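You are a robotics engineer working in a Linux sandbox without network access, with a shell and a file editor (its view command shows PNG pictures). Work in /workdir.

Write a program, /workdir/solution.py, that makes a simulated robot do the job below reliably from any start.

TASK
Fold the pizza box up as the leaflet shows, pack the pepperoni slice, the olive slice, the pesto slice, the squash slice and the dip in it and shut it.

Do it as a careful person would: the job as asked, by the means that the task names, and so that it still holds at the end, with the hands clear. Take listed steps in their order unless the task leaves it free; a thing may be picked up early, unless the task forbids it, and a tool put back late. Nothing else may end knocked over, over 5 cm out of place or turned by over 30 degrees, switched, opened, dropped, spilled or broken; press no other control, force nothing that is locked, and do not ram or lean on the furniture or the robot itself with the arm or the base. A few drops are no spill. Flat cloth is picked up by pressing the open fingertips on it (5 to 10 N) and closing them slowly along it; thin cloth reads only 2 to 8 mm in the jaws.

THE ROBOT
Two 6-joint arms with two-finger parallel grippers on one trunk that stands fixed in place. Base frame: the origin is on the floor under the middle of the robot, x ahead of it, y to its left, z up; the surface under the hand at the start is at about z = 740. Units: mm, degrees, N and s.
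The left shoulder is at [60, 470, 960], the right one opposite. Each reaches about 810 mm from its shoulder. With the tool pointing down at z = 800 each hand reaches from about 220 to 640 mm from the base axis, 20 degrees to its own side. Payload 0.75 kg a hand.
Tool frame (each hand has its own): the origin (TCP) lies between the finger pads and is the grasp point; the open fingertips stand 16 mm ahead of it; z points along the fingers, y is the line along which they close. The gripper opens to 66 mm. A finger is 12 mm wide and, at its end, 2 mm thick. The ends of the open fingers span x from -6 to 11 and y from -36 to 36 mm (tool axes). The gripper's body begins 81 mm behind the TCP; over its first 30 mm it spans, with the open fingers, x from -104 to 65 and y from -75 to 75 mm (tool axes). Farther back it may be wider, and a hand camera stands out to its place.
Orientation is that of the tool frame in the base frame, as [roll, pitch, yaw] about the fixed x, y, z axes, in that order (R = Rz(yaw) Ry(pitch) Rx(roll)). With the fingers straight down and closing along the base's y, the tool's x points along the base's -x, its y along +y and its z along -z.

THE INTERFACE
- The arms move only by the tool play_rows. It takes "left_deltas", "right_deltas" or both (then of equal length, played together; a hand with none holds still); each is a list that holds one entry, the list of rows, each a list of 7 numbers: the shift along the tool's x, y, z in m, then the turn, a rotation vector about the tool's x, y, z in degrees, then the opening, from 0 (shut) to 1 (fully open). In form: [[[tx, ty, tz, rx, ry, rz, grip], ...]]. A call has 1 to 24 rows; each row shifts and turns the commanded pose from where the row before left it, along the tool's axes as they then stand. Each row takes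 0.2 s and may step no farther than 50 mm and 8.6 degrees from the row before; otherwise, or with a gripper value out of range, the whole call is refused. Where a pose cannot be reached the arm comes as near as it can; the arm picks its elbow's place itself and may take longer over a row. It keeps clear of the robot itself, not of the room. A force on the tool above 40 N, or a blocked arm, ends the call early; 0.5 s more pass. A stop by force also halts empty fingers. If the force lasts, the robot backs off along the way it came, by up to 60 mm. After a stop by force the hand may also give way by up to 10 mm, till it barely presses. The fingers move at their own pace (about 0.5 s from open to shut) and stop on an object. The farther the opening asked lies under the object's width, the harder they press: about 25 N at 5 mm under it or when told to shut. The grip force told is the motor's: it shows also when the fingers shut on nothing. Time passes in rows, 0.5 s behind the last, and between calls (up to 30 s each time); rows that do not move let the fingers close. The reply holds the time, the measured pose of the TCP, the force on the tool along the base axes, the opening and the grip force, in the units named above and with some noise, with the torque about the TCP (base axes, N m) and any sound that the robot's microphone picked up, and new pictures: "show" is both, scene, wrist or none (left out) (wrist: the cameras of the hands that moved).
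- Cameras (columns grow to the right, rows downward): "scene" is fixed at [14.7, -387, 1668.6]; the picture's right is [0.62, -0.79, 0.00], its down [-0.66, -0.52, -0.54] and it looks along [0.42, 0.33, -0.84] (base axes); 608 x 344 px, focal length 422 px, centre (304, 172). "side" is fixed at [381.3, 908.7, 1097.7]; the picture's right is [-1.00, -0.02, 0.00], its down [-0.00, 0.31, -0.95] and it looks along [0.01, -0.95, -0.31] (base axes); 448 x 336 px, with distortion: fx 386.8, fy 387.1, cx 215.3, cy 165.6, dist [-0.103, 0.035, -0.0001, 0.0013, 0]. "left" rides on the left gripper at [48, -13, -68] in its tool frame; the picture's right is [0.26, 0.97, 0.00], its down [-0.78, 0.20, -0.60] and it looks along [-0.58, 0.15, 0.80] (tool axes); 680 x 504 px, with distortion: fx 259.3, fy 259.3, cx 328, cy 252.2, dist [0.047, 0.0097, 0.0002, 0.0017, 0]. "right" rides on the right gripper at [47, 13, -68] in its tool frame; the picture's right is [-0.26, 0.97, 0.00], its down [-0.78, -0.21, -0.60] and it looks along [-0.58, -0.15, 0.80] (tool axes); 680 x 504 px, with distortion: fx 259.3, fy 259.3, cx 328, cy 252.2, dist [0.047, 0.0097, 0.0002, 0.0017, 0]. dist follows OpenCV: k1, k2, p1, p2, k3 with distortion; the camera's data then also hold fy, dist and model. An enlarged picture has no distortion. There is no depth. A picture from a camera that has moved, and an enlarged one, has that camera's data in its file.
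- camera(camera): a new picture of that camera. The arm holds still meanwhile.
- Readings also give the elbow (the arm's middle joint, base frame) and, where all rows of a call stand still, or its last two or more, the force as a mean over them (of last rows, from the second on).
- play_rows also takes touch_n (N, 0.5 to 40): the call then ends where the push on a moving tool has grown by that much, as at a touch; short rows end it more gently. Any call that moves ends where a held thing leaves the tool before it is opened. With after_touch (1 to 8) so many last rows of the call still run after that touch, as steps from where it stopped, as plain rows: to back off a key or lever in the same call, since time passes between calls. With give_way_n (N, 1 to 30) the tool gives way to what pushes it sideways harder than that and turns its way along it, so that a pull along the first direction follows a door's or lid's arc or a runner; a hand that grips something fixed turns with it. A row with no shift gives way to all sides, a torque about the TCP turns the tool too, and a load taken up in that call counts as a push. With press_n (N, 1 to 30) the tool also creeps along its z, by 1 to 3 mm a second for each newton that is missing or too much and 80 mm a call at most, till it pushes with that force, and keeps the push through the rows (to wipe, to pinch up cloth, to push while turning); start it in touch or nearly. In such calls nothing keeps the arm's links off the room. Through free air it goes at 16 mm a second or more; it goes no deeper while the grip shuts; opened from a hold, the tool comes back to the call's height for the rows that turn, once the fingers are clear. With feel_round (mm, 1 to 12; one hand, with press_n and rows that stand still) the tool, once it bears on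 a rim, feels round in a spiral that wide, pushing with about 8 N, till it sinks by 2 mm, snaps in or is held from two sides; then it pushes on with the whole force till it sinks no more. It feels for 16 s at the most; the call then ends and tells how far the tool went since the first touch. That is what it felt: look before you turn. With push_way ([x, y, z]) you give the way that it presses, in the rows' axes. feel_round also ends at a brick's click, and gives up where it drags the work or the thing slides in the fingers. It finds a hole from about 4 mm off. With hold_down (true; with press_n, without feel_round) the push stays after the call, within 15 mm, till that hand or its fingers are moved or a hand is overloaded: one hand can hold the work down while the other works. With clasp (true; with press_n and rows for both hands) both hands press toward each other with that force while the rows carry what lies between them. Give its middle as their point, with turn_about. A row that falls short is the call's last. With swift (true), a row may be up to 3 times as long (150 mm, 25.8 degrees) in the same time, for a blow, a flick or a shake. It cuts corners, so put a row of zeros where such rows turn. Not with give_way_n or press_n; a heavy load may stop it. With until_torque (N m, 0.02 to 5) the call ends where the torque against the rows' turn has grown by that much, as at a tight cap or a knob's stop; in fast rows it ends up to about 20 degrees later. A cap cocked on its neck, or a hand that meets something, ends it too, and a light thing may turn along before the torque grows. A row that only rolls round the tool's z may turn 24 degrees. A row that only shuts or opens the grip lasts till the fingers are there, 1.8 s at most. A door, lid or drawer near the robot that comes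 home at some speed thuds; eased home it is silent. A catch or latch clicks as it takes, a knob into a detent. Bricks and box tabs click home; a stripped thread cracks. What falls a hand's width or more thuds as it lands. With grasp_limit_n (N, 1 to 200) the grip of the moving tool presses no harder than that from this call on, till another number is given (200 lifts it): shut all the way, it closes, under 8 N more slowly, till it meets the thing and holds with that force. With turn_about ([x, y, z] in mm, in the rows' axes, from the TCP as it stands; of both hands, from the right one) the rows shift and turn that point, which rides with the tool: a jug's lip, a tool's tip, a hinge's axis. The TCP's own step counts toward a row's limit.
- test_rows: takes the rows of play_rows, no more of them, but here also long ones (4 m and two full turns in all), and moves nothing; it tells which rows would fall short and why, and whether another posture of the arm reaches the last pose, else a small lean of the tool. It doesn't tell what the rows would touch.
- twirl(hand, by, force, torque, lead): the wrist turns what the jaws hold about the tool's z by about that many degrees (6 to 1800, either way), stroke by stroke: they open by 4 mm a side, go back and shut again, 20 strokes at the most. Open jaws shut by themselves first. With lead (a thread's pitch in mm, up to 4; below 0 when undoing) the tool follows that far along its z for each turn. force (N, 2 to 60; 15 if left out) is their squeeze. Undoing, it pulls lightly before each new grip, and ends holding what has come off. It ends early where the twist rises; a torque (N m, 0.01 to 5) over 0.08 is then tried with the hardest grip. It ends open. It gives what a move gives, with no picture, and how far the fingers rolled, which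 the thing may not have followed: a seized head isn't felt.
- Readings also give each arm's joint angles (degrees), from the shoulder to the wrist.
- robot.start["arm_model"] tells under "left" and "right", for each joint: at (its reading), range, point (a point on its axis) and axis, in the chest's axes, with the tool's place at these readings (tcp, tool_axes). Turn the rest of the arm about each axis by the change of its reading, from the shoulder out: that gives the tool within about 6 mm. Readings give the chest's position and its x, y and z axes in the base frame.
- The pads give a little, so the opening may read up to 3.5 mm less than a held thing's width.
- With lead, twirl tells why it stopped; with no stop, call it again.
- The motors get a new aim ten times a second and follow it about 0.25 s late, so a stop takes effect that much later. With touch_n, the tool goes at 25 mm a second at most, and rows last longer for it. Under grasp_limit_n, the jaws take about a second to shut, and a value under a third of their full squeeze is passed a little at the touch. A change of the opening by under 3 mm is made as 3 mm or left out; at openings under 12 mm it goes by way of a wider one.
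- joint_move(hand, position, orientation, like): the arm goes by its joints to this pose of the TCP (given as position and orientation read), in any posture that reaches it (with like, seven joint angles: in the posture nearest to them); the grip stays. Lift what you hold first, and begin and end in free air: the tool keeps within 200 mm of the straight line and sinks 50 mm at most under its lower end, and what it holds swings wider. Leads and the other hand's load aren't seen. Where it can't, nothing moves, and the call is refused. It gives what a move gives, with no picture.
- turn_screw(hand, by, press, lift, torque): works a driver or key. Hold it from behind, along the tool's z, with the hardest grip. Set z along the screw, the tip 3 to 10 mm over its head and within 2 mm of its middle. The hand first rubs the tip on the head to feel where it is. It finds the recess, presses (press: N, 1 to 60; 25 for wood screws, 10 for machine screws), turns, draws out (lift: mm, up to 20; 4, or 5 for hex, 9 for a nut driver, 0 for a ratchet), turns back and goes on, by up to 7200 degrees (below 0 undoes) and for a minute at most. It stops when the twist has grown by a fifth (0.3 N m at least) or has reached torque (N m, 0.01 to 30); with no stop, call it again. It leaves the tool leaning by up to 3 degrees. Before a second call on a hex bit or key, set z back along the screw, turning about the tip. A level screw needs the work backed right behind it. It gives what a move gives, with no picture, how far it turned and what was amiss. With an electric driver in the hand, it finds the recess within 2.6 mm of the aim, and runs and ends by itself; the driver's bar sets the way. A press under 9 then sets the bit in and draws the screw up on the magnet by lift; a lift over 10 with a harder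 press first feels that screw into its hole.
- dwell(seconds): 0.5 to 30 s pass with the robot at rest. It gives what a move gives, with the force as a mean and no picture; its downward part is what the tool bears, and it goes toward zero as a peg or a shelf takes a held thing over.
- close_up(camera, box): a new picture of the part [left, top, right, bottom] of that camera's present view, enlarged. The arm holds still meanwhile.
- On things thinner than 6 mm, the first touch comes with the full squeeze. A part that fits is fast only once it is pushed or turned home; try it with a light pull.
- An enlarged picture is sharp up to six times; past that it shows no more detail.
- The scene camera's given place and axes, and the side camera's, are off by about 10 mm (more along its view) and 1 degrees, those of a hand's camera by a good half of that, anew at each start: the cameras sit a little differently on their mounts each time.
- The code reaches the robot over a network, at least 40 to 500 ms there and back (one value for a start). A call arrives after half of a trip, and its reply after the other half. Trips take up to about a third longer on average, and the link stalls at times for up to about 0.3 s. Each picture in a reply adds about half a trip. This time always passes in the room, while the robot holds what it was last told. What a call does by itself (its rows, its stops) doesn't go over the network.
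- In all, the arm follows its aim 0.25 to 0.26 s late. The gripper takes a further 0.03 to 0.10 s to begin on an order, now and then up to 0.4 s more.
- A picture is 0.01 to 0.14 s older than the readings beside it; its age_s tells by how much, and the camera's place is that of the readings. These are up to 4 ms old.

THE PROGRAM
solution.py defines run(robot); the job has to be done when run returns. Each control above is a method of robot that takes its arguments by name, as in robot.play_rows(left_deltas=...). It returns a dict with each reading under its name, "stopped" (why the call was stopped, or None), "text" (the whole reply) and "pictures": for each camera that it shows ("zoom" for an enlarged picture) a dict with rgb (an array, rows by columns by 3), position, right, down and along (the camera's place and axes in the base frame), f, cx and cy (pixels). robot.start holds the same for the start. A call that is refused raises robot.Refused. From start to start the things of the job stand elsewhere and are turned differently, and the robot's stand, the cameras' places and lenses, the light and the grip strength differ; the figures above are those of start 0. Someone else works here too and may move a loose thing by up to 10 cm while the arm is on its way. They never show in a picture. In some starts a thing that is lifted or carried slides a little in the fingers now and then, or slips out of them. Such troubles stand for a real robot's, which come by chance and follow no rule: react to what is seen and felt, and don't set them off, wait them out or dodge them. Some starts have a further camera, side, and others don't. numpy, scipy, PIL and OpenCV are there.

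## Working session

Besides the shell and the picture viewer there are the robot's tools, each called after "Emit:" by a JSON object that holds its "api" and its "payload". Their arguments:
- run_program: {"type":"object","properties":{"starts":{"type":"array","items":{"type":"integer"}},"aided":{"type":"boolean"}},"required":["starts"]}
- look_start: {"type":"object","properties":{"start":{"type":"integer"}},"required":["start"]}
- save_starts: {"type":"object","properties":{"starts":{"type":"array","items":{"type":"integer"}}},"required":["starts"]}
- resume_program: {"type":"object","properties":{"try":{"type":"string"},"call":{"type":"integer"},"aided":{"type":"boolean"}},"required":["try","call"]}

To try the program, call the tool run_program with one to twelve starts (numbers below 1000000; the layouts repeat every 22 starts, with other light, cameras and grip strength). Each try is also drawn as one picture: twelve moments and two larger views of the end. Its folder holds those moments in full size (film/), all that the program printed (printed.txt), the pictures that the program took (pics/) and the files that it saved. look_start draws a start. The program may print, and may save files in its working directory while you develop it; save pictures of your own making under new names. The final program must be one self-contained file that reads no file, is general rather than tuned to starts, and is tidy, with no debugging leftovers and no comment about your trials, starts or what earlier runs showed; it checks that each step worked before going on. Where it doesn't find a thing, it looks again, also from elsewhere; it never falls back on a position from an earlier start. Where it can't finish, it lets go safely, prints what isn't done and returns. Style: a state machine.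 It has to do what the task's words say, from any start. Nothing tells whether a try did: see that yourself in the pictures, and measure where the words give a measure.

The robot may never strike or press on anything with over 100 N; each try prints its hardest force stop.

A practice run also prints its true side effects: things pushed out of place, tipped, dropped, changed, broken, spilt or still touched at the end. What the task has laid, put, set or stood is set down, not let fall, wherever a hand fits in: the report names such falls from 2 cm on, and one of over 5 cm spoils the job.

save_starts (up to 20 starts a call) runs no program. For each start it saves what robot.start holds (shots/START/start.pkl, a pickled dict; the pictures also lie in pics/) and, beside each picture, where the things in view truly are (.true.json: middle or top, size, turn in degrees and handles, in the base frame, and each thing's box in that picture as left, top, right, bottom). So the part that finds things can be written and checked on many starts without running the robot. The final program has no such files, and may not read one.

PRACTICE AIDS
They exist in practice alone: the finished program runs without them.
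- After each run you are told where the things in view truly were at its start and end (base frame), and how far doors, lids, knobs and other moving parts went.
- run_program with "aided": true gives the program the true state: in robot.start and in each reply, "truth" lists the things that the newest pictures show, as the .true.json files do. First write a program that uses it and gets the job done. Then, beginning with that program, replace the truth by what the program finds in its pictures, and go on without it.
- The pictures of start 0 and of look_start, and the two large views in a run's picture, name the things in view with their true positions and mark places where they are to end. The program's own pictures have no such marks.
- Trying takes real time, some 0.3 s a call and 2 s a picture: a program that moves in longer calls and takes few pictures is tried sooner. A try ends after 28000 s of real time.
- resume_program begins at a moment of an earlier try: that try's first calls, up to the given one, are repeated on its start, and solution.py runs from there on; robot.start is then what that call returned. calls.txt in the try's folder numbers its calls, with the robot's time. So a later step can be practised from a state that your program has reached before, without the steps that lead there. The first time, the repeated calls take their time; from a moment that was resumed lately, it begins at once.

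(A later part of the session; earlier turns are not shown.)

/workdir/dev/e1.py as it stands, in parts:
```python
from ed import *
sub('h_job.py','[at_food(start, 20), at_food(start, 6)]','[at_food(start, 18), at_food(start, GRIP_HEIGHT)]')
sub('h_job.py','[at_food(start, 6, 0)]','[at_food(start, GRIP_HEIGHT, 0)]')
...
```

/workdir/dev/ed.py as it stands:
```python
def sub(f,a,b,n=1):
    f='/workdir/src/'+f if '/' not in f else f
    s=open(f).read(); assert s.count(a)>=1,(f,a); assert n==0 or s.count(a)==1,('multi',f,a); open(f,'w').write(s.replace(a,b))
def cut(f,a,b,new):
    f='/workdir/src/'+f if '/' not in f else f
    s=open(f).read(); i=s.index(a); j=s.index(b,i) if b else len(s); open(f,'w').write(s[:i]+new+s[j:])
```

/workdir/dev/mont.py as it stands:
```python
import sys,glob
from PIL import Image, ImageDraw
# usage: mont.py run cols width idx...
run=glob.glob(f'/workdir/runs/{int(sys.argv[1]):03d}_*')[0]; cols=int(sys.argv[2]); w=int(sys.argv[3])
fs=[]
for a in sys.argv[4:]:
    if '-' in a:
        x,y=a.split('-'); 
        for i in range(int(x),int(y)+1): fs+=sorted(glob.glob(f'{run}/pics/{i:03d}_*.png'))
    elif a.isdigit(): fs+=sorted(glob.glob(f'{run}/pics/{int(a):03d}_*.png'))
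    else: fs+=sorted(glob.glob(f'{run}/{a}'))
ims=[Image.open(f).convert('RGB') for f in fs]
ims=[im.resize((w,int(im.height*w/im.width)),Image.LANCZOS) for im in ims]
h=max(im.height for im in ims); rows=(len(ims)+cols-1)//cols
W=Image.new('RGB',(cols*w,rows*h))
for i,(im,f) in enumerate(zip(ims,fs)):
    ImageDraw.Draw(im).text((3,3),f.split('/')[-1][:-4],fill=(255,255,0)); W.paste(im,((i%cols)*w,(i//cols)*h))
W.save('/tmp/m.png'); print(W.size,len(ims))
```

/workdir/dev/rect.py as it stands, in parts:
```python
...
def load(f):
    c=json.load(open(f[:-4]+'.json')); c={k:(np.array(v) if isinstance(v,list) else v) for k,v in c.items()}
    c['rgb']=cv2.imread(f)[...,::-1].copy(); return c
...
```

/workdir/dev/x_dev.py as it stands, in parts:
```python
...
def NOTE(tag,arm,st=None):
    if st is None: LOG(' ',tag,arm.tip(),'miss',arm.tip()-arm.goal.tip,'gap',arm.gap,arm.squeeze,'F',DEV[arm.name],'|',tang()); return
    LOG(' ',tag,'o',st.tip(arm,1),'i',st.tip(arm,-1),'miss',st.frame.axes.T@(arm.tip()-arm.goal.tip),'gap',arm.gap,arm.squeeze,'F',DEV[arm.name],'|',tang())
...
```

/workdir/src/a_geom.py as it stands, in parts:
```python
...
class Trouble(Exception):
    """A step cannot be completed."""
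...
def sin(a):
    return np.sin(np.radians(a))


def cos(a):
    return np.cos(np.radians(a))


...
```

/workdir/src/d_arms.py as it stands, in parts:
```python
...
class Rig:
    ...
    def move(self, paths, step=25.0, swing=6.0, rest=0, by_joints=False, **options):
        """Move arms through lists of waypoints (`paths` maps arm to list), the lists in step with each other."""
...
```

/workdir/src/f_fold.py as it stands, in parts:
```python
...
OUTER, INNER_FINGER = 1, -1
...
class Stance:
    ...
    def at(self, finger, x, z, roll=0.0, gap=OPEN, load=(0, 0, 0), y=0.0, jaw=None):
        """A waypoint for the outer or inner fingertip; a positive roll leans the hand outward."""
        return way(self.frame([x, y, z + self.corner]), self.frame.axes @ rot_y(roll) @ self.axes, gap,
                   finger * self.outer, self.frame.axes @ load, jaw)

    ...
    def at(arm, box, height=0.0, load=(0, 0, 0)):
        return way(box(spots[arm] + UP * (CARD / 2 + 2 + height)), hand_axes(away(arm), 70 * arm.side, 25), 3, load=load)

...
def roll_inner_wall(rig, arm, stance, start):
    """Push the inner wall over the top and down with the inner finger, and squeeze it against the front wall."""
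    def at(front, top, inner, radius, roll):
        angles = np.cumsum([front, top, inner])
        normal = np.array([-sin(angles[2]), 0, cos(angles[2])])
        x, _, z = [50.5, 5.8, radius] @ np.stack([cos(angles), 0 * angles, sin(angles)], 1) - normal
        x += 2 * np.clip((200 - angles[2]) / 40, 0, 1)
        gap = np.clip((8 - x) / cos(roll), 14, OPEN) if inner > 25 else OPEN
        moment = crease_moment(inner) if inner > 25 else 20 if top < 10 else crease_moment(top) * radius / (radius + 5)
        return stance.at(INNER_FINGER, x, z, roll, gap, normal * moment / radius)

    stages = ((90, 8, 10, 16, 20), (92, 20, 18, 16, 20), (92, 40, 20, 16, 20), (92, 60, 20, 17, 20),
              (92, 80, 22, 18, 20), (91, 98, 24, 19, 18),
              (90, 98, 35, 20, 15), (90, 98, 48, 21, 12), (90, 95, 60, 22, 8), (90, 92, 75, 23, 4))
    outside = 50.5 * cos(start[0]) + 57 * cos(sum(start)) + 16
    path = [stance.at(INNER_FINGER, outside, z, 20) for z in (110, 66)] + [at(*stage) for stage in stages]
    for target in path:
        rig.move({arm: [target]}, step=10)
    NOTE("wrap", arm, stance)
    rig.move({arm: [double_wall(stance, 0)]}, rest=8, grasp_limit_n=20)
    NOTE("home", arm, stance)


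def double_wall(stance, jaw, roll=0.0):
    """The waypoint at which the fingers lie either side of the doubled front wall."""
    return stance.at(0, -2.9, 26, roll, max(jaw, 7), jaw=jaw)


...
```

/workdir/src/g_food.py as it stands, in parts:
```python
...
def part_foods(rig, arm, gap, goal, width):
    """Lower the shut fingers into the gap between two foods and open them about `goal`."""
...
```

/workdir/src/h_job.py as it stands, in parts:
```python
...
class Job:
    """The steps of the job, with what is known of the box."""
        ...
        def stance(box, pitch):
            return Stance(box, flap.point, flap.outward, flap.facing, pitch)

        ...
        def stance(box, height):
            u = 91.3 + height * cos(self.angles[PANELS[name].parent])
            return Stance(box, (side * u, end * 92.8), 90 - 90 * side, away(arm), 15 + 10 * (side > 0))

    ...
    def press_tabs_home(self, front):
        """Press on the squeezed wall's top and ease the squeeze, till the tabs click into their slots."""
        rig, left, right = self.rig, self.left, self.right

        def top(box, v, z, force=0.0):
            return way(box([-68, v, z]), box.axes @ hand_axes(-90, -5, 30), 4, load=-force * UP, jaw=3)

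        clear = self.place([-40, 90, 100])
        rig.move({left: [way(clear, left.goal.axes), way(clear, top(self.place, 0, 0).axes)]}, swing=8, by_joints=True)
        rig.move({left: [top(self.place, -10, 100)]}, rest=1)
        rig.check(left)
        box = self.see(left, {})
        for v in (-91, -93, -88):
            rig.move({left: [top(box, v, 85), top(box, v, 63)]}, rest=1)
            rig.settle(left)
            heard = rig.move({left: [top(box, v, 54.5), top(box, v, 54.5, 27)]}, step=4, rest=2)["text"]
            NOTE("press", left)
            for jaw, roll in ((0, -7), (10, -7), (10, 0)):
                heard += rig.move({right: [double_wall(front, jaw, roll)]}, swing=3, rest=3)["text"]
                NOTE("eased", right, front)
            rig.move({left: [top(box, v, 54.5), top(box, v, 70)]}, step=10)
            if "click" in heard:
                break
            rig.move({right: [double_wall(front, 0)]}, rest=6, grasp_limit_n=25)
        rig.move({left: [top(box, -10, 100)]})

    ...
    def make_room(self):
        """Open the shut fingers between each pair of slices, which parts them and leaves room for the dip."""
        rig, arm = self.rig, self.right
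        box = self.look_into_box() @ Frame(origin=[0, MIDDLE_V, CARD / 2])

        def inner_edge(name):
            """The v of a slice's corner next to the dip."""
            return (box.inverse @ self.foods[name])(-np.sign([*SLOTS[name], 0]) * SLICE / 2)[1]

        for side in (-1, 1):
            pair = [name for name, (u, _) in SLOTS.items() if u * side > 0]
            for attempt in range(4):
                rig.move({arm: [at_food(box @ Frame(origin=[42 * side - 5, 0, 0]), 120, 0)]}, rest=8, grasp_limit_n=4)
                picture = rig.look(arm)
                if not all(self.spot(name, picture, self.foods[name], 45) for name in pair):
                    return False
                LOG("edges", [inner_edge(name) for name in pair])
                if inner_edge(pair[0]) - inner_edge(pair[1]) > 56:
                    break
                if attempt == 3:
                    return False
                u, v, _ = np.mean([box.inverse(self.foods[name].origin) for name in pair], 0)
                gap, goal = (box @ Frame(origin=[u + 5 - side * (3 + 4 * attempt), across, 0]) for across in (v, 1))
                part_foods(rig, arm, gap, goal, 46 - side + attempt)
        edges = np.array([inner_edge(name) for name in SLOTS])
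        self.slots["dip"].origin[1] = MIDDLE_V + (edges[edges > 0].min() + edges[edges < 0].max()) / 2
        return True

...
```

```bash
cd /workdir; for f in runs/0{58,59,60,61,62,63,64,65,66,67,68,69,71}_*/log.txt; do [ -f $f ] && awk -v f=$f '/STATE tuck/{on=1} on&&/  press /{n++} on&&/click/{c=c" "$0; k++} /END tuck/{ if(on) printf "%s:%d/%d ", substr(f,6,14), n,k; on=0;n=0;k=0}' $f; done; echo; cat > dev/margins.py <<'E'
import glob,re,sys,pickle,io,numpy as np
class D:
    def __init__(s,*a,**k): pass
    def __setstate__(s,x): pass
    def __new__(c,*a,**k): return object.__new__(c)
class U(pickle.Unpickler):
    def persistent_load(s,k): return D
for r in sys.argv[1:]:
  for d in sorted(glob.glob(f'/workdir/runs/{int(r):03d}_*')):
    cks=sorted(glob.glob(d+'/ck*.pkl'))
    if not cks: continue
    T=U(open(cks[-1],'rb')).load()[3]; b=T['pizza box']; c,s=np.cos(np.radians(b['yaw'])),np.sin(np.radians(b['yaw'])); out=''
    for n in ('pepperoni slice','olive slice','pesto slice','squash slice','dip'):
        if n not in T: continue
        x,y=np.array(T[n]['centre'][:2])-b['centre'][:2]; u,v=c*x+s*y,-s*x+c*y; a=(T[n]['yaw']-b['yaw']+180)%180-90
        ev=26*np.cos(np.radians(a))+35*abs(np.sin(np.radians(a))); eu=35*np.cos(np.radians(a))+26*abs(np.sin(np.radians(a)))
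        out+=f' | {n[:3]} {u:4.0f} {v:4.0f}'+(f' {a:3.0f}d e({u+np.sign(u)*eu:4.0f},{v+np.sign(v)*ev:4.0f})' if n!='dip' else '')
    print(d[14:].ljust(13),out)
E
python3 dev/margins.py 67 69 71; grep -A40 "STATE make" runs/071_start201/log.txt | grep -v "see " | cut -c1-150 | head -40
```

```text
058_start0/log:1/1 058_start14/lo:1/1 058_start14/lo:0/0 058_start19/lo:1/1 058_start7/log:1/1 058_start7/log:0/0 059_start1/log:1/1 059_start19/lo:1/1 059_start2/log:1/1 059_start4/log:1/1 061_start25/lo:1/1 061_start28/lo:1/1 061_start31/lo:1/1 061_start32/lo:1/1 061_start33/lo:1/1 061_start35/lo:1/1 061_start37/lo:1/1 065_start33/lo:1/1 065_start34/lo:1/1 065_start38/lo:1/1 065_start39/lo:2/1 065_start40/lo:1/1 065_start42/lo:1/1 065_start43/lo:1/1 067_start110/l:1/1 067_start111/l:1/1 067_start112/l:1/1 067_start117/l:1/1 067_start118/l:1/1 067_start124/l:1/1 067_start129/l:1/1 069_start135/l:1/1 069_start137/l:1/1 069_start138/l:1/1 069_start141/l:1/1 069_start142/l:1/1 069_start145/l:1/1 069_start147/l:1/1 069_start153/l:1/1 071_start201/l:1/1 071_start204/l:1/1 
067_start110   | pep  -42   60   1d e( -77,  86) | oli  -45  -51   2d e( -81, -79) | pes   40   61  -2d e(  76,  88) | squ   37  -50   5d e(  74, -79) | dip   -1   -3
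067_start111   | pep  -42   58   1d e( -77,  85) | oli  -42  -54   1d e( -77, -80) | pes   38   57  -4d e(  75,  85) | squ   42  -53   5d e(  79, -82) | dip   -1    3
067_start112   | pep  -61 -108 -45d e(-104,-151) | oli  -69 -253 -13d e(-109,-286) | pes   56 -186  -9d e(  94,-217) | squ   37 -274 -13d e(  77,-308) | dip  146 -251
067_start114   | pep   29 -339  -1d e(  65,-366) | oli   31 -430   0d e(  66,-456) | pes  137 -338   4d e( 174,-367) | squ  139 -428   0d e( 174,-454) | dip  240 -381
067_start117   | pep  -41   60   0d e( -76,  86) | oli  -39  -50   2d e( -75, -77) | pes   43   59  -4d e(  80,  87) | squ   37  -50   5d e(  74, -79) | dip    1    2
067_start118   | pep  -41   58   1d e( -76,  85) | oli  -44  -52   2d e( -80, -79) | pes   41   57  -4d e(  78,  85) | squ   40  -51   5d e(  77, -80) | dip    1    1
067_start124   | pep  -41   59  -3d e( -77,  87) | oli  -42  -53   2d e( -78, -80) | pes   44   55  -4d e(  81,  84) | squ   39  -53   4d e(  76, -82) | dip    0    4
067_start129   | pep  -43   61   1d e( -78,  88) | oli  -44  -50   3d e( -80, -78) | pes   39   57   1d e(  74,  84) | squ   38  -50   5d e(  75, -79) | dip   -2    3
069_start135   | pep  -41   59  -2d e( -77,  87) | oli  -39  -54   2d e( -75, -81) | pes   40   59  -3d e(  76,  86) | squ   44  -53   5d e(  81, -82) | dip    2    5
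069_start137   | pep  -43   60  -1d e( -78,  87) | oli  -40  -54   1d e( -75, -81) | pes   40   58  -4d e(  77,  86) | squ   40  -52   3d e(  76, -80) | dip    1    2
069_start138   | pep  -39   59  -1d e( -74,  86) | oli  -40  -51   3d e( -76, -79) | pes   42   59   0d e(  77,  85) | squ   44  -50   5d e(  81, -79) | dip    2    4
069_start141   | pep  -45   59   0d e( -80,  85) | oli  -39  -53   0d e( -74, -79) | pes   38   56  -3d e(  74,  84) | squ   42  -56   4d e(  79, -84) | dip    2    3
069_start142   | pep  -37   59  -3d e( -73,  86) | oli  -41  -54  -2d e( -77, -81) | pes   43   58  -4d e(  80,  87) | squ   42  -53   2d e(  78, -80) | dip    2    2
069_start145   | pep  -45   60   1d e( -80,  86) | oli  -39  -53   3d e( -75, -81) | pes   43   58  -2d e(  79,  85) | squ   42  -50   2d e(  78, -77) | dip    0    3
069_start147   | pep  -45   59   0d e( -80,  85) | oli  -38  -53   5d e( -75, -82) | pes   43   58  -5d e(  80,  87) | squ   39  -52   2d e(  75, -79) | dip    2    2
069_start153   | pep  -47   60   1d e( -82,  86) | oli  -44  -55   0d e( -79, -81) | pes   42   58  -3d e(  78,  85) | squ   38  -53   3d e(  74, -81) | dip    0    4
071_start201   | pep  -41   61  -3d e( -77,  89) | oli  -41  -55   3d e( -77, -83) | pes   38   59  -2d e(  74,  87) | squ   41  -51   5d e(  78, -80) | dip    0    7
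071_start204   | pep  -45   60   0d e( -80,  86) | oli  -44  -54   3d e( -80, -82) | pes   44   59  -6d e(  82,  89) | squ   38  -52   4d e(  75, -80) | dip    0    3
[445] STATE make room for the dip t=1021
[449]  food pepperoni slice 0.31 [358.9 -47.1 742.4] 2 | T [356.0, -50.0, 751.0] -89.0 0
[449]  food olive slice 0.38 [ 360.2 -118.7  742.4] 2 | T [359.0, -122.0, 751.0] -88.0 0
[449] edges [np.float64(10.763767730186299), np.float64(-8.907818908159506)]
[455]   parted [366.4 -83.8 749.4] miss [-1.3 -1.3 -0.8] gap 47.4 0.1 F [-6. -8.  3.] | ns=89.4 nbe=85.3 nfe=89.6 bw=26.7 fw=89.5 wt=91.7 iw=87.5 fbe=
[458]  food pepperoni slice 0.30 [358.4 -25.  742.4] -1 | T [358.0, -27.0, 751.0] -92.0 0
[458]  food olive slice 0.41 [ 361.1 -140.1  742.4] 4 | T [360.0, -144.0, 751.0] -86.0 0
[458] edges [np.float64(31.316169388761722), np.float64(-28.762358256597604)]
[460]  food pesto slice 0.18 [435.8 -43.8 742.4] 1 | T [436.0, -46.0, 751.0] -88.0 0
[460]  food squash slice 0.26 [ 441.4 -116.5  742.4] 2 | T [440.0, -120.0, 751.0] -88.0 0
[460] edges [np.float64(11.77435625135032), np.float64(-9.154425871014286)]
[468]   parted [439.3 -79.8 749.2] miss [-1.5  0.4 -1.1] gap 44.4 0.0 F [2. 3. 4.] | ns=89.4 nbe=85.3 bw=26.6 fw=89.5 wt=91.7 iw=87.5 fbe=89.4 fs=89.4
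[471]  food pesto slice 0.21 [437.9 -25.9 742.4] -1 | T [437.0, -28.0, 751.0] -92.0 0
[471]  food squash slice 0.29 [ 444.  -135.   742.4] 4 | T [442.0, -138.0, 751.0] -85.0 0
[471] edges [np.float64(31.1647688433823), np.float64(-29.33163971470957)]
[471] END make room for the dip True  ([400.0, -88.0], 1.0, 0)
[471] STATE pack the dip t=1067
[475]  food dip 0.32 [ 541.4 -308.7  750. ] 0 | T [551.0, -313.0, 760.0] -84.0 0
[477]  food dip 0.12 [ 552.1 -309.4  750. ] 0 | T [551.0, -313.0, 760.0] -84.0 0
[480]  food dip 0.25 [ 551.5 -309.4  750. ] 0 | T [551.0, -313.0, 760.0] -84.0 0
[480]   close [ 547.7 -308.9  779.9] miss [-0.5  0.5 -0.1] gap 65.9 0.1 F [-10.  -4.   3.] | nfe=89.6 fw=89.5 ng=90.2 wt=91.7 iw=87.5 fs=89.4 lf=71.7 
[482]   gripped [ 553.6 -309.5  753.9] miss [ 1.5 -0.1 -0.6] gap 46.6 4.1 F [-6. -2.  3.] | nfe=89.6 fw=89.5 ng=90.2 wt=91.7 iw=87.5 fs=89.4 lf=71.7 f
[483]   carried [400.  -68.4 814.6] miss [-1.3  0.9 -0.6] gap 46.6 3.6 F [-12. -16.   0.] | ns=89.4 nbe=85.3 nfe=89.6 bw=26.6 fw=89.5 wt=91.7 iw=87.5 
[484]  food dip 0.74 [ 2.7 -2.   0. ] -0 | T [398.0, -72.0, 822.0] -172.0 0
[489]   set [401.9 -76.9 747.4] miss [0.1 1.9 1.1] gap 46.6 3.5 F [1. 1. 4.] | ns=89.4 nbe=85.3 bw=26.6 fw=89.5 wt=91.7 iw=87.5 fbe=89.4 fs=89.4 ffe=8
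[492]  food dip 0.47 [402.  -78.5 742.4] -88 | T [400.0, -81.0, 753.0] -172.0 0
[492] END pack the dip True  ([400.0, -88.0], 1.0, 0)
[492] STATE shut the lid t=1103
[501]   anchor [ 403.4 -172.3  796.1] miss [-0.6  0.3 -1.2] gap 65.9 0.0 F [ 4.  2. 17.] | ns=89.4 nfe=90.3 fw=90 wt=91.7 iw=87.5 fs=89.4 lf=71.7 ffe=
[501] ([400.0, -88.0], 1.0, 0)
[503]   under o [200.4  -0.4  68.1] i [198.1  -0.4  70.4] miss [ 0.8 -0.4 -0.4] gap 3.3 0.1 F [-8.  3.  4.] | nfe=90 fw=89.8 ng=90.2 wt=91.7 iw=87.5 l
[504]   upright o [-15.6   0.7 200.3] i [-18.    0.7 202.6] miss [-1.1  0.7 -3.6] gap 3.3 0.2 F [-10.  10.   0.] | nfe=90 fw=89.7 ng=90.2 wt=91.7 iw=8
[505]   lid o [-114.7   -0.6  104. ] i [-117.1   -0.6  106.4] miss [ 1.6 -0.6 -1.4] gap 3.3 0.6 F [-11.  15.   7.] | nfe=89.6 fw=89.5 ng=90.2 wt=91.7 
[505] ([400.0, -88.0], 1.0, 0)
[506]   tuck l -93.5 -86.5 o [-115.9   -2.3  106.6] i [-118.2   -2.3  109. ] miss [ 0.4 -2.3  1.2] gap 3.3 0.1 F [-6. 12.  8.] | nfe=89.6 fw=89.4 ng=9
[507]   tuck l -93.1 -84.4 o [-116.4   -2.4  104.8] i [-118.5   -2.4  107. ] miss [ 0.  -2.4 -0.7] gap 3.0 0.1 F [-4.  7.  6.] | nfe=89.8 fw=89.6 ng=9
[508]   tuck l -91.9 -83.5 o [-116.    -2.5  101.5] i [-118.3   -2.5  103.8] miss [ 1.3 -2.5 -1.9] gap 3.3 0.1 F [-7.  9.  4.] | nfe=90.9 fw=90.5 ng=9
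```

```bash
cd /workdir; ls runs/070_start201/pics | grep png | awk -F_ '$1>440 && $1<550' | tr '\n' ' '; python3 dev/mont.py 2>/dev/null; python3 - <<'E'
from PIL import Image, ImageDraw
import glob
fs=[f for f in sorted(glob.glob('/workdir/runs/070_start201/pics/*_right.png')) if 480<int(f.split('/')[-1][:3])<545]
im=Image.new('RGB',(510*4,378*((len(fs)+3)//4)))
for i,f in enumerate(fs):
    a=Image.open(f).convert('RGB').resize((510,378)); ImageDraw.Draw(a).text((3,3),f[-13:],fill=(255,255,0)); im.paste(a,(510*(i%4),378*(i//4)))
im.save('/tmp/m.png')
E
```

```text
448_right.png 450_right.png 452_right.png 455_right.png 459_right.png 463_right.png 471_right.png 473_right.png 475_right.png 477_right.png 482_right.png 487_right.png 494_right.png 496_right.png 498_right.png 509_right.png 511_right.png 521_right.png 523_right.png 525_right.png 527_right.png 531_right.png 535_right.png 543_right.png 546_left.png 549_right.png 
```

View /tmp/m.png

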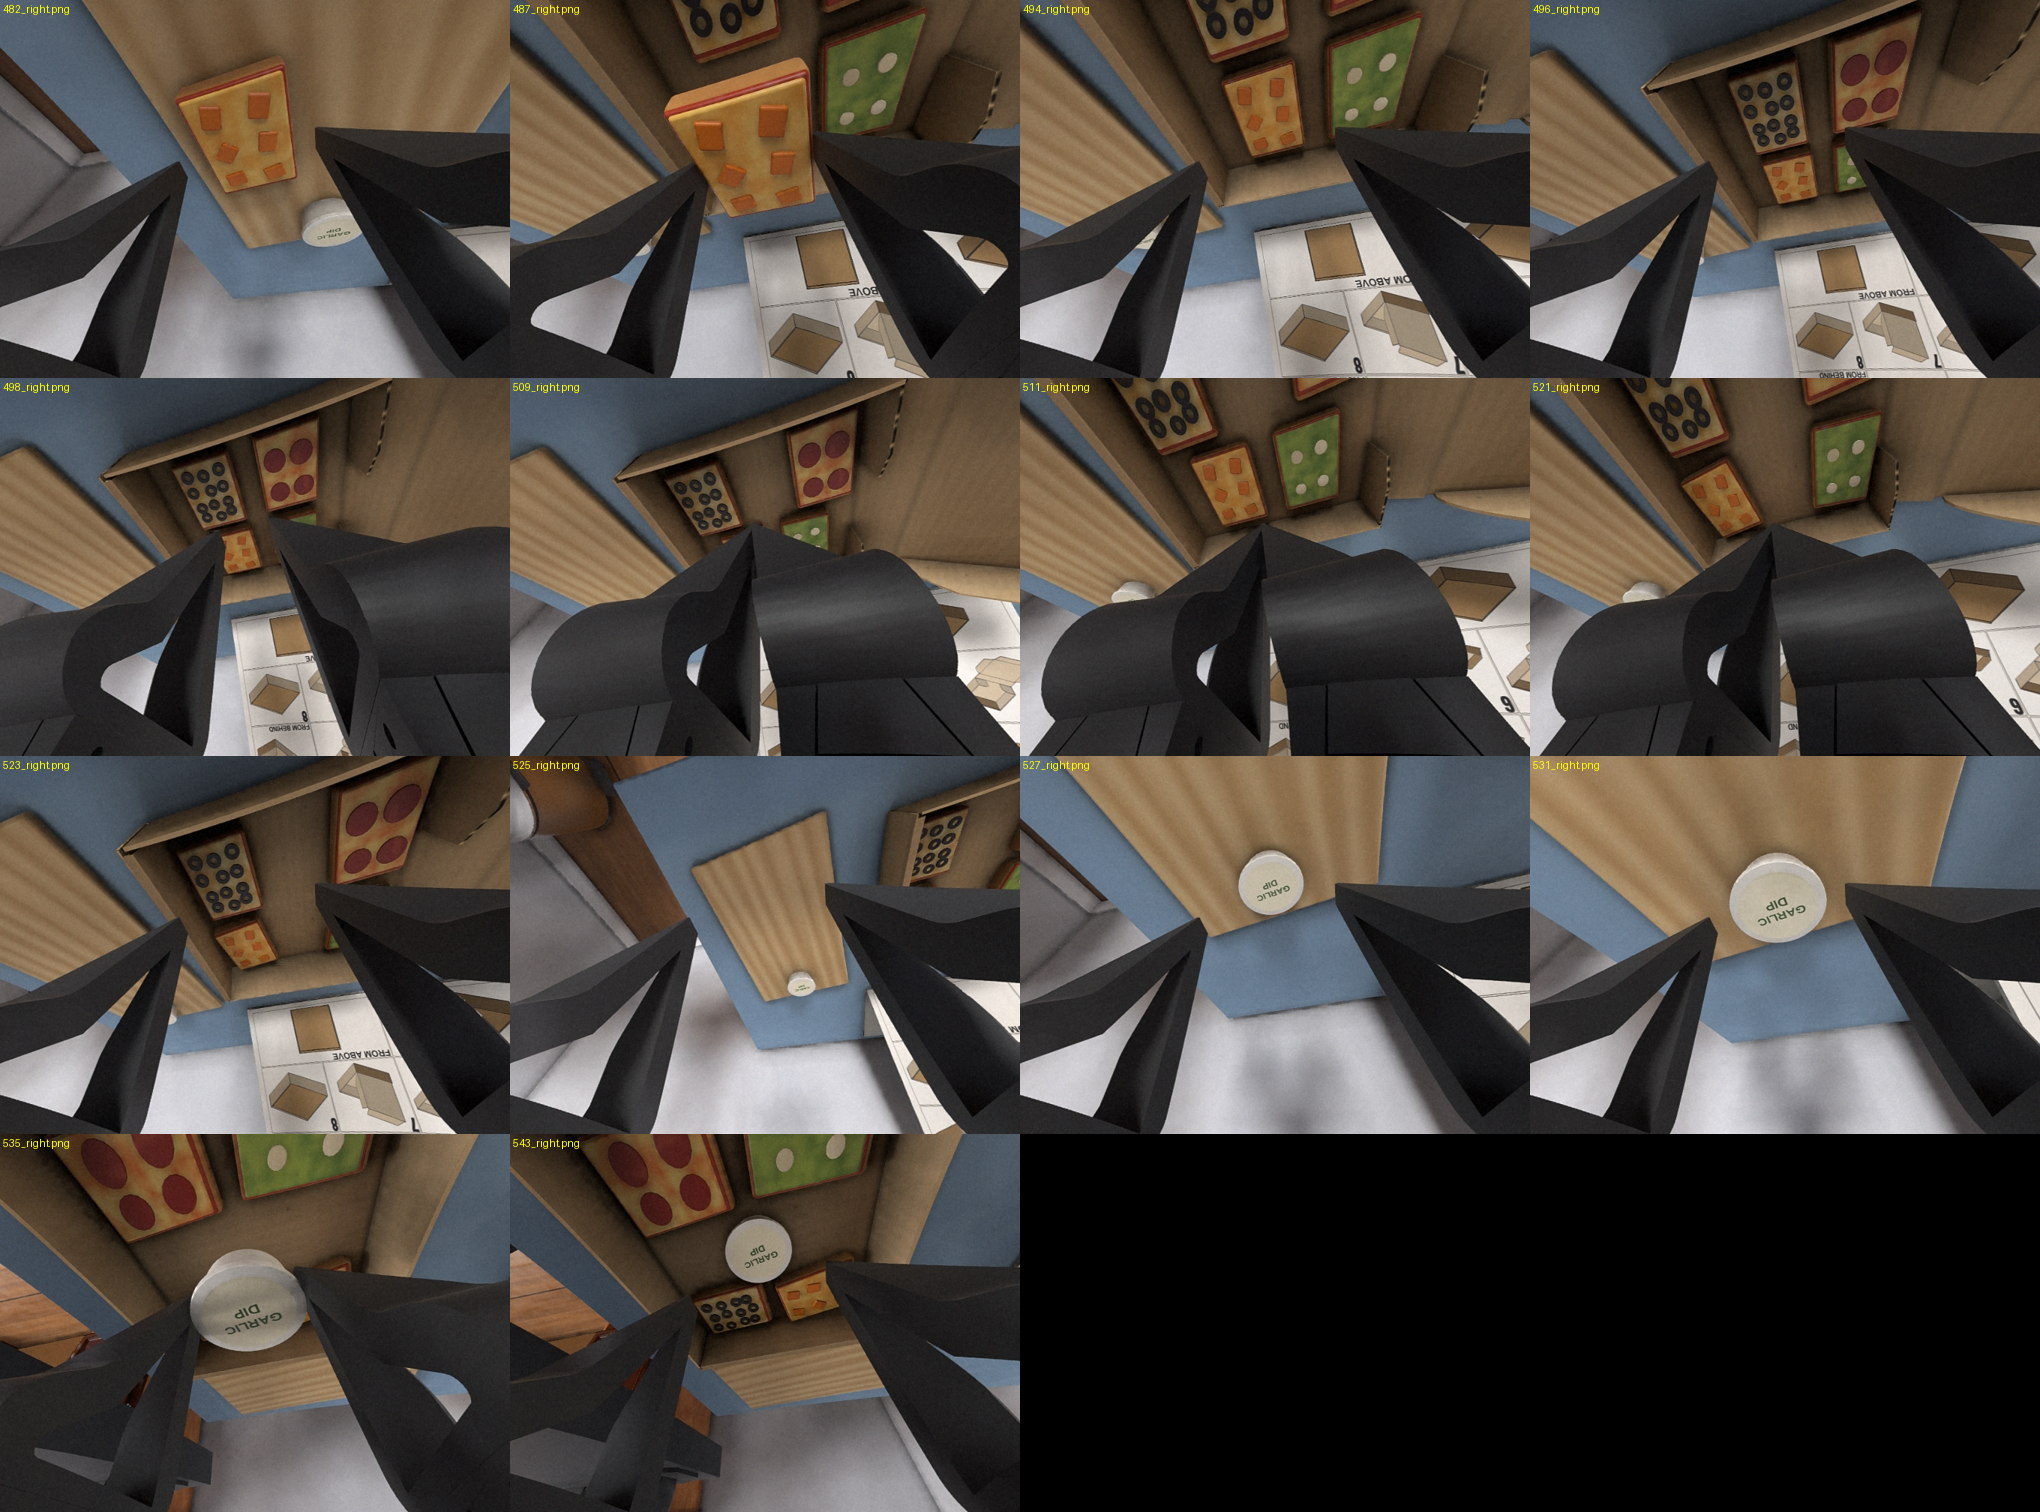

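```bash
cd /workdir; grep -A24 "STATE tuck" runs/065_start39/log.txt | cut -c1-250; echo; for f in runs/0{65,67,69,71}_*/log.txt; do awk -v f=$f '/STATE tuck/{on=1} on&&/  press /{p=$0; sub(/.*miss/,"",p); sub(/gap.*F/,"",p); match(p,/wt=[0-9.]*/); w=substr(p,RSTART,RLENGTH); sub(/\|.*/,"",p); printf "%s %s %s ", substr(f,6,12), p, w} on&&/click/{printf " click "} on&&/eased/{match($0,/wt=[0-9.]*/); printf "%s ", substr($0,RSTART+3,RLENGTH-3)} /END tuck/{if(on) print ""; on=0}' $f; done
```

```text
[185] STATE tuck the inner wall in t=408
[187]   square o [-0.   0.8 31.6] i [-60.9   0.4  31.1] miss [1.  0.6 1.4] gap 60.9 2.6 F [24. 23. -9.] | ns=75.4 fw=43.3 wt=1.2 nbe=86.2 iw=12 fs=91.7 fbe=86.1 ffe=88.6
[192]  see l 117 139 [391.8  63.2] 6.6 ns=75 nfe=90 nbe=89 fs=76 ffe=87 fbe=93 iw=13 wt=2 fw=42 | T ([391.0, 63.0], 7.0, 0) ns=75.4 nfe=89.7 fw=43.2 wt=1.2 nbe=86.1 iw=12 fbe=86.1 ffe=87.1
[195]   brace o [ 0.6 -1.8  7.5] i [-52.2  -1.2   1.2] miss [ 0.9 -1.5  0. ] gap 53.2 6.5 F [-6.  4. 25.] | ns=91.7 nfe=89.6 fw=42.5 wt=1.1 nbe=86.1 iw=11.9 fbe=86.1 ffe=87
[197]  see r 48 49 [393.7  63.8] 7.0 ns=91 nfe=90 nbe=89 fs=76 ffe=87 fbe=93 iw=12 wt=2 fw=42 | T ([392.0, 65.0], 8.0, 0) ns=91.7 nfe=89.6 fw=42.5 wt=1.1 nbe=86.1 iw=11.9 fbe=86.1 ffe=87
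[209]   wrap o [13.3  3.5 27.9] i [-8.3  4.  29.5] miss [4.5 3.8 1.3] gap 21.7 3.7 F [-10.  -6.   2.] | ns=91.5 nfe=89.6 fw=89 wt=79 nbe=86.1 iw=90.5 fs=88.5 ffe=89.6
[210]   home o [ 4.1  2.2 29.3] i [-7.1  2.4 29.4] miss [1.4 2.3 3.4] gap 11.2 19.0 F [-11. -17.   4.] | ns=91.5 nfe=89.6 fw=89.2 wt=78.4 nbe=86.1 iw=91.3 fs=88.5 ffe=89.9
[215]  see l 83 106 [393.3  62. ] 5.8 ns=91 nfe=90 nbe=89 fs=88 ffe=87 fbe=93 iw=108 wt=72 fw=91 | T ([392.0, 63.0], 7.0, 0) ns=88.6 nfe=90.6 fw=90.5 wt=73.4 nbe=86.1 iw=97.9 fs=88.4 ffe=91.3
[220]   press [333.9 -36.6 796.5] miss [-1.1 -0.7 -0.9] gap 0.0 0.0 F [-4. 10. 32.] | ns=88.6 nfe=90.5 fw=90.4 wt=72.6 nbe=86.1 iw=99.8 fs=88.4 fbe=86.1 ffe=91.1
[221]   eased o [ 3.4  3.2 30.1] i [-7.3  3.4 28.9] miss [1.  3.3 3.5] gap 10.8 22.9 F [-14. -20.   4.] | ns=88.6 nfe=90.7 fw=90.5 wt=72.6 nbe=86.1 iw=100 fs=88.4 fbe=86.1 ffe=91.3
[222]   eased o [ 3.8  3.2 30.1] i [-7.6  3.3 28.8] miss [1.  3.3 3.4] gap 11.5 4.9 F [-13. -21.   4.] | ns=88.6 nfe=90.6 fw=90.4 wt=72.5 nbe=86.1 iw=100 fs=88.4 fbe=86.1 ffe=91.1
[223]   eased o [ 3.3  3.1 29. ] i [-7.5  3.2 29. ] miss [0.8 3.2 3. ] gap 10.8 3.0 F [17. 22. -5.] | ns=88.6 nfe=90.3 fw=90.1 wt=73 nbe=86.1 iw=99.5 fs=88.4 fbe=86.1 ffe=90.8
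[230]   press [332.6 -37.9 797.2] miss [-2.6 -0.  -0.2] gap 0.0 0.1 F [-1.  1. 32.] | ns=88.5 nfe=89.6 fw=89.9 wt=71.2 nbe=86.1 iw=108.9 fs=88.5 fbe=86.1 ffe=89.6
[231]   eased o [ 1.2  1.4 29.1] i [-6.7  1.5 28.2] miss [0.1 1.5 2.6] gap 8.0 26.3 F [-15. -22.   4.] | ns=89 nfe=90 fw=90.5 wt=82.3 nbe=86.1 iw=98.2 fs=89 fbe=86.1 ffe=90
[232]   TEXT ['heard: click, click'] [([417.5, -13.1, 782.6], [-13.8, -21.4, 2.4], 9.8)]
[232]   eased o [ 1.9  0.  26.2] i [-7.8  0.1 24.9] miss [-0.   0.1 -0.5] gap 9.8 0.3 F [-14. -21.   2.] | ns=89.2 nfe=90 fw=90.5 wt=89.4 nbe=86.1 iw=90 fs=89.2 fbe=86.1 ffe=90
[233]   eased o [ 0.9 -1.2 25.6] i [-8.9 -1.2 25.6] miss [-1.1 -1.2 -0.4] gap 9.8 0.1 F [16. 21. -6.] | ns=89.4 nfe=90.1 fw=90.5 wt=91.2 nbe=86.1 iw=88 fs=89.4 fbe=86.1 ffe=90.1
[240]  see l 400 405 [392.6  67. ] 6.1 ns=91 nfe=90 nbe=89 fs=88 ffe=85 fbe=92 iw=74 wt=11 fw=89 | T ([389.0, 66.0], 7.0, 0) ns=89.4 nbe=86.1 fbe=86.1
[240] END tuck the inner wall in True ns=89.4 nfe=89.6 fw=89.4 wt=91.4 nbe=86.1 iw=87.8 fs=89.4 fbe=86.1 ffe=89.6 ([389.0, 66.0], 7.0, 0)
[240] STATE fold the near wing t=506
[242]  see l 143 148 [389.6  66. ] 6.1 ns=90 nfe=90 nbe=89 fs=90 ffe=90 fbe=92 iw=90 wt=90 fw=90 | T ([389.0, 66.0], 7.0, 0) ns=89.4 fw=89.4 wt=91.4 nbe=86.1 iw=87.8 fs=89.4 fbe=86.1 ffe=89.6
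[245]   slid [409.3 187.8 743.8] miss [-2.7 -2.2 -0.6] gap 3.1 0.1 F [-10.   9.  16.] | ns=89.4 nfe=89.6 fw=89.5 wt=91.9 iw=87.3 lid=1.6 ffe=89.6
[245]   slid [ 414.1 -115.2  745.6] miss [ 2.1 -5.2  1.2] gap 3.1 0.1 F [ 7. 11.  6.] | ns=89.4 nfe=89.6 fw=89.5 wt=91.9 iw=87.3 lid=1.6 ffe=89.6
[248]  see l 140 147 [422.2 -71.9] 3.0 ns=90 nfe=90 nbe=89 fs=90 ffe=90 fbe=92 iw=90 wt=90 fw=90 | T ([422.0, -72.0], 4.0, 0) ns=89.4 nfe=89.6 fw=89.5 wt=91.9 nbe=86.1 iw=87.3 bw=-1.2 fs=89.4 fbe=86.1
[251]   slid [414.2 188.9 743.7] miss [ 2.2 -1.1 -0.7] gap 2.4 1.1 F [ 1. -7. 11.] | ns=89.4 nfe=89.6 fw=89.5 wt=91.7 iw=87.5 ffe=89.6

065_start33/  [-0.5  1.  -0.2]  [  3. -13.  31.]  wt=71.6 82.1  click 90 91.6 
065_start34/  [-1.9  0.3 -1.1]  [ 2. -6. 30.]  wt=74  click 85.2 89.3 91.2 
065_start38/  [-1.6 -0.5 -0.5]  [ 0. -2. 31.]  wt=70.4 79.6  click 90.7 91.7 
065_start39/  [-1.1 -0.7 -0.9]  [-4. 10. 32.]  wt=72.6 72.6 72.5 73 065_start39/  [-2.6 -0.  -0.2]  [-1.  1. 32.]  wt=71.2 82.3  click 89.4 91.2 
065_start40/  [-0.5  1.3 -2.1]  [-2. 10. 31.]  wt=82.2  click 89 90.4 91.8 
065_start42/  [ 0.6  1.4 -0.6]  [-0.  2. 29.]  wt=73.2  click 83.1 88.1 90.5 
065_start43/  [-1.4  0.9 -0.7]  [-1.  5. 30.]  wt=71.3 81.3  click 89.9 92.1 
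067_start110  [-1.   2.  -0.6]  [ 2. -4. 31.]  wt=76  click 86.3 89.6 91.1 
067_start111  [-1.2 -0.3 -2. ]  [ 2. -7. 30.]  wt=72.1  click 82.7 90.4 91.8 
067_start112  [-0.5  0.3 -1.2]  [-0. -1. 29.]  wt=71.9  click 83.1 89.8 92.1 
067_start117  [-2.2  0.4 -0.4]  [ 2. -8. 32.]  wt=75.1  click 86 90 91.5 
067_start118  [-1.6  0.4 -1.7]  [-0.  5. 27.]  wt=70.3 80.5  click 89.3 90.9 
067_start124  [-2.2  0.9 -0.9]  [  4. -12.  30.]  wt=74.3  click 85.5 90 91.7 
067_start129  [-1.3  0.6 -0.6]  [ 2. -4. 28.]  wt=75  click 86.4 89.6 91.1 
069_start135  [-1.7  0.  -0.5]  [-0.  1. 29.]  wt=71.3 81.9  click 89.5 91.1 
069_start137  [-0.3 -1.4 -0.8]  [  4. -14.  35.]  wt=71.5  click 83.1 89.5 91.5 
069_start138  [-1.2 -0.6 -1.2]  [ 2. -5. 30.]  wt=72.1  click 82.6 88.8 91.2 
069_start141  [-1.1 -1.5 -1.2]  [ 2. -6. 30.]  wt=72.9  click 82.7 88.6 90.3 
069_start142  [-0.2 -1.1  0.2]  [  3. -13.  31.]  wt=69.6  click 83 89.2 90.6 
069_start145  [-1.1  0.6 -1.3]  [-1.  5. 32.]  wt=70.5  click 82.8 90.8 91.9 
069_start147  [-0.6  1.1 -0.9]  [ 2. -5. 30.]  wt=74.9  click 84.6 89.5 91.2 
069_start153  [-2.3 -0.9  0.1]  [ 1. -1. 33.]  wt=70.5 82.4  click 91.3 92.3 
071_start201  [-1.3  0.2 -1.4]  [  2. -10.  33.]  wt=71.7 82.3  click 89 91.3 
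071_start204  [-1.7  1.1 -1.3]  [ 2. -6. 32.]  wt=71.6 82.2  click 89.6 91.4 
```

```bash
cd /workdir/dev; python3 - <<'E'
from ed import *
sub('f_fold.py','''    outside = 50.5 * cos(start[0]) + 57 * cos(sum(start)) + 16
    path = [stance.at(INNER_FINGER, outside, z, 20) for z in (110, 66)] + [at(*stage) for stage in stages]
    for target in path:
''','''    if start[1] + start[2] < 65:
        outside = 50.5 * cos(start[0]) + 57 * cos(sum(start)) + 16
        path = [stance.at(INNER_FINGER, outside, z, 20) for z in (110, 66)] + [at(*stage) for stage in stages]
    else:
        path = [stance.at(OUTER, 50.5 * cos(start[0]) + 22, z, 45) for z in (90, 40 * sin(start[0]) - 6)]
        path += [stance.at(OUTER, 40 * cos(fold) + 1, 40 * sin(fold) - 3, 45) for fold in np.linspace(start[0], 90, 5)]
        path += [at(*stage) for stage in stages[-4:]]
    for target in path:
        NOTE("roll", arm, stance)
''')
sub('f_fold.py','''    """Push the inner wall over the top and down with the inner finger, and squeeze it against the front wall."""
''','''    """Push the inner wall over the top and down with the inner finger, and squeeze it against the front wall.

    If the inner wall already hangs over, the outer finger first stands the front wall up under it.
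    """
''')
sub('h_job.py','''            rig.move({left: [top(box, v, 54.5), top(box, v, 70)]}, step=10)
            if "click" in heard:
                break
            rig.move({right: [double_wall(front, 0)]}, rest=6, grasp_limit_n=25)
''','''            if "click" not in heard:
                rig.move({right: [double_wall(front, 0)]}, rest=4, grasp_limit_n=20)
            rig.move({left: [top(box, v, 54.5), top(box, v, 70)]}, step=10)
            if "click" in heard:
                break
            rig.move({right: [double_wall(front, 0, roll) for roll in (4, -4, 0)]}, rest=4, grasp_limit_n=25)
''')
sub('h_job.py','''[u + 5 - side * (3 + 4 * attempt), across, 0]) for across in (v, 1))
                part_foods(rig, arm, gap, goal, 46 - side + attempt)''','''[u + 6 - side * (2 + 4 * attempt), across, 0]) for across in (v, 4))
                part_foods(rig, arm, gap, goal, 46.5 - side / 2 + attempt)''')
E
cat > e_t1.py <<'E'

_ptm=Job.press_tabs_home; _n=[0]
def ptm(s,front):
    _n[0]+=1
    if _n[0]==1: raise Trouble('provoked')
    return _ptm(s,front)
Job.press_tabs_home=ptm
E
python3 build.py 71:204/187 tries=3 until="inner wall" extra=e_t1.py; grep -n "def full" -A1 x_dev.py | head -3
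```

```text
/workdir/runs/071_start204/ck187.pkl
48:def full(k): return [n for n in STATES if n.endswith(k) or n.endswith(k+' in')][0] if k else None
49-def run(robot):
```

Emit:
{"api": "resume_program", "payload": {"try": "071_start204", "call": 187, "aided": true}}

```text
start 204: the program ran to its end; ended at 649 s after 112 calls; force stops 0; side effects: none; picture: runs/072_start204/film.png
truly, at the start (base frame, mm): pizza box middle [366.0, 38.0, 741.0], turned 2.0 degrees; pepperoni slice middle [312.0, -312.0, 759.0], turned -89.0 degrees; pizza box inside top [366.0, 39.0, 742.0], turned 2.0 degrees; olive slice middle [317.0, -402.0, 759.0], turned -88.0 degrees; pesto slice middle [419.0, -306.0, 759.0], turned -84.0 degrees; squash slice middle [425.0, -396.0, 759.0], turned -88.0 degrees; dip middle [524.0, -345.0, 760.0], turned -87.0 degrees; pizza box left front ear middle [254.0, -88.0, 741.0], turned to -0.0 degrees (shut 90.0, open 0.0); pizza box left side middle [249.0, 34.0, 741.0], turned to 0.0 degrees (shut 90.0, open 0.0); pizza box front wall middle [370.0, -83.0, 741.0], turned to -0.0 degrees (shut 90.0, open 0.0); pizza box wall top middle [371.0, -111.0, 741.0], turned to -0.0 degrees (shut 90.0, open 0.0); pizza box inner wall middle [372.0, -139.0, 741.0], turned to 0.0 degrees (shut 90.0, open 0.0); serving board middle [419.0, -351.0, 745.0], turned -87.0 degrees; pizza box left back ear middle [246.0, 154.0, 741.0], turned to 0.0 degrees (shut 90.0, open 0.0); pizza box right front ear middle [486.0, -80.0, 741.0], turned to -0.0 degrees (shut 90.0, open 0.0); pizza box right side middle [482.0, 42.0, 741.0], turned to 0.0 degrees (shut 90.0, open 0.0)
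truly, at the end (base frame, mm): pizza box middle [404.0, 44.0, 741.0], turned -2.0 degrees; pepperoni slice middle [312.0, -312.0, 759.0], turned -89.0 degrees; pizza box inside top [404.0, 45.0, 743.0], turned -2.0 degrees; olive slice middle [317.0, -402.0, 759.0], turned -88.0 degrees; pesto slice middle [419.0, -306.0, 759.0], turned -84.0 degrees; squash slice middle [425.0, -396.0, 759.0], turned -88.0 degrees; dip middle [524.0, -345.0, 760.0], turned -87.0 degrees; pizza box left lid wing middle [304.0, 288.0, 741.0], turned to 0.0 degrees (shut 90.0, open 0.0); serving board middle [419.0, -351.0, 745.0], turned -87.0 degrees; pizza box lid middle [411.0, 281.0, 741.0], turned to 0.0 degrees (shut 90.0, open 0.0); pizza box lid flap middle [414.0, 394.0, 741.0], turned to 0.0 degrees (shut 90.0, open 0.0); pizza box left back ear middle [344.0, 143.0, 766.0], turned to 81.5 degrees (shut 90.0, open 0.0); pizza box back wall middle [408.0, 165.0, 741.0], turned to -0.0 degrees (shut 90.0, open 0.0); pizza box right lid wing middle [519.0, 282.0, 741.0], turned to 0.0 degrees (shut 90.0, open 0.0); pizza box right back ear middle [471.0, 139.0, 767.0], turned to 81.0 degrees (shut 90.0, open 0.0); pizza box wall top middle [401.0, -49.0, 792.0], turned to 89.4 degrees (shut 90.0, open 0.0)
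truly, parts that move: pizza box left front ear turns from 90 (shut) to 0 (open) degrees: -0 at the start, -6.1 to 170.2 on the way, 89.6 at the end; pizza box left side turns from 90 (shut) to 0 (open) degrees: 0 at the start, 0 to 138.8 on the way, 91.4 at the end; pizza box front wall turns from 90 (shut) to 0 (open) degrees: -0 at the start, -0.1 to 90.6 on the way, 89.5 at the end; pizza box wall top turns from 90 (shut) to 0 (open) degrees: -0 at the start, -0.1 to 90.5 on the way, 89.4 at the end; pizza box inner wall turns from 90 (shut) to 0 (open) degrees: 0 at the start, 0 to 120.5 on the way, 89.8 at the end; pizza box left back ear turns from 90 (shut) to 0 (open) degrees: 0 at the start, -6 to 167.3 on the way, 81.5 at the end; pizza box right front ear turns from 90 (shut) to 0 (open) degrees: -0 at the start, -1 to 166.9 on the way, 89.6 at the end; pizza box right side turns from 90 (shut) to 0 (open) degrees: 0 at the start, 0 to 136 on the way, 89.3 at the end
tuck the inner wall in: provoked
tuck the inner wall in: a move was cut short: stopped in row 1 (right hand): the held thing left the too
calls 299 fbe=81 nbe=81.5 iw=89.8 fs=89.3 wt=89.4 ns=91.4 fw=89.5 ffe=89.6 nfe=89.6
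```

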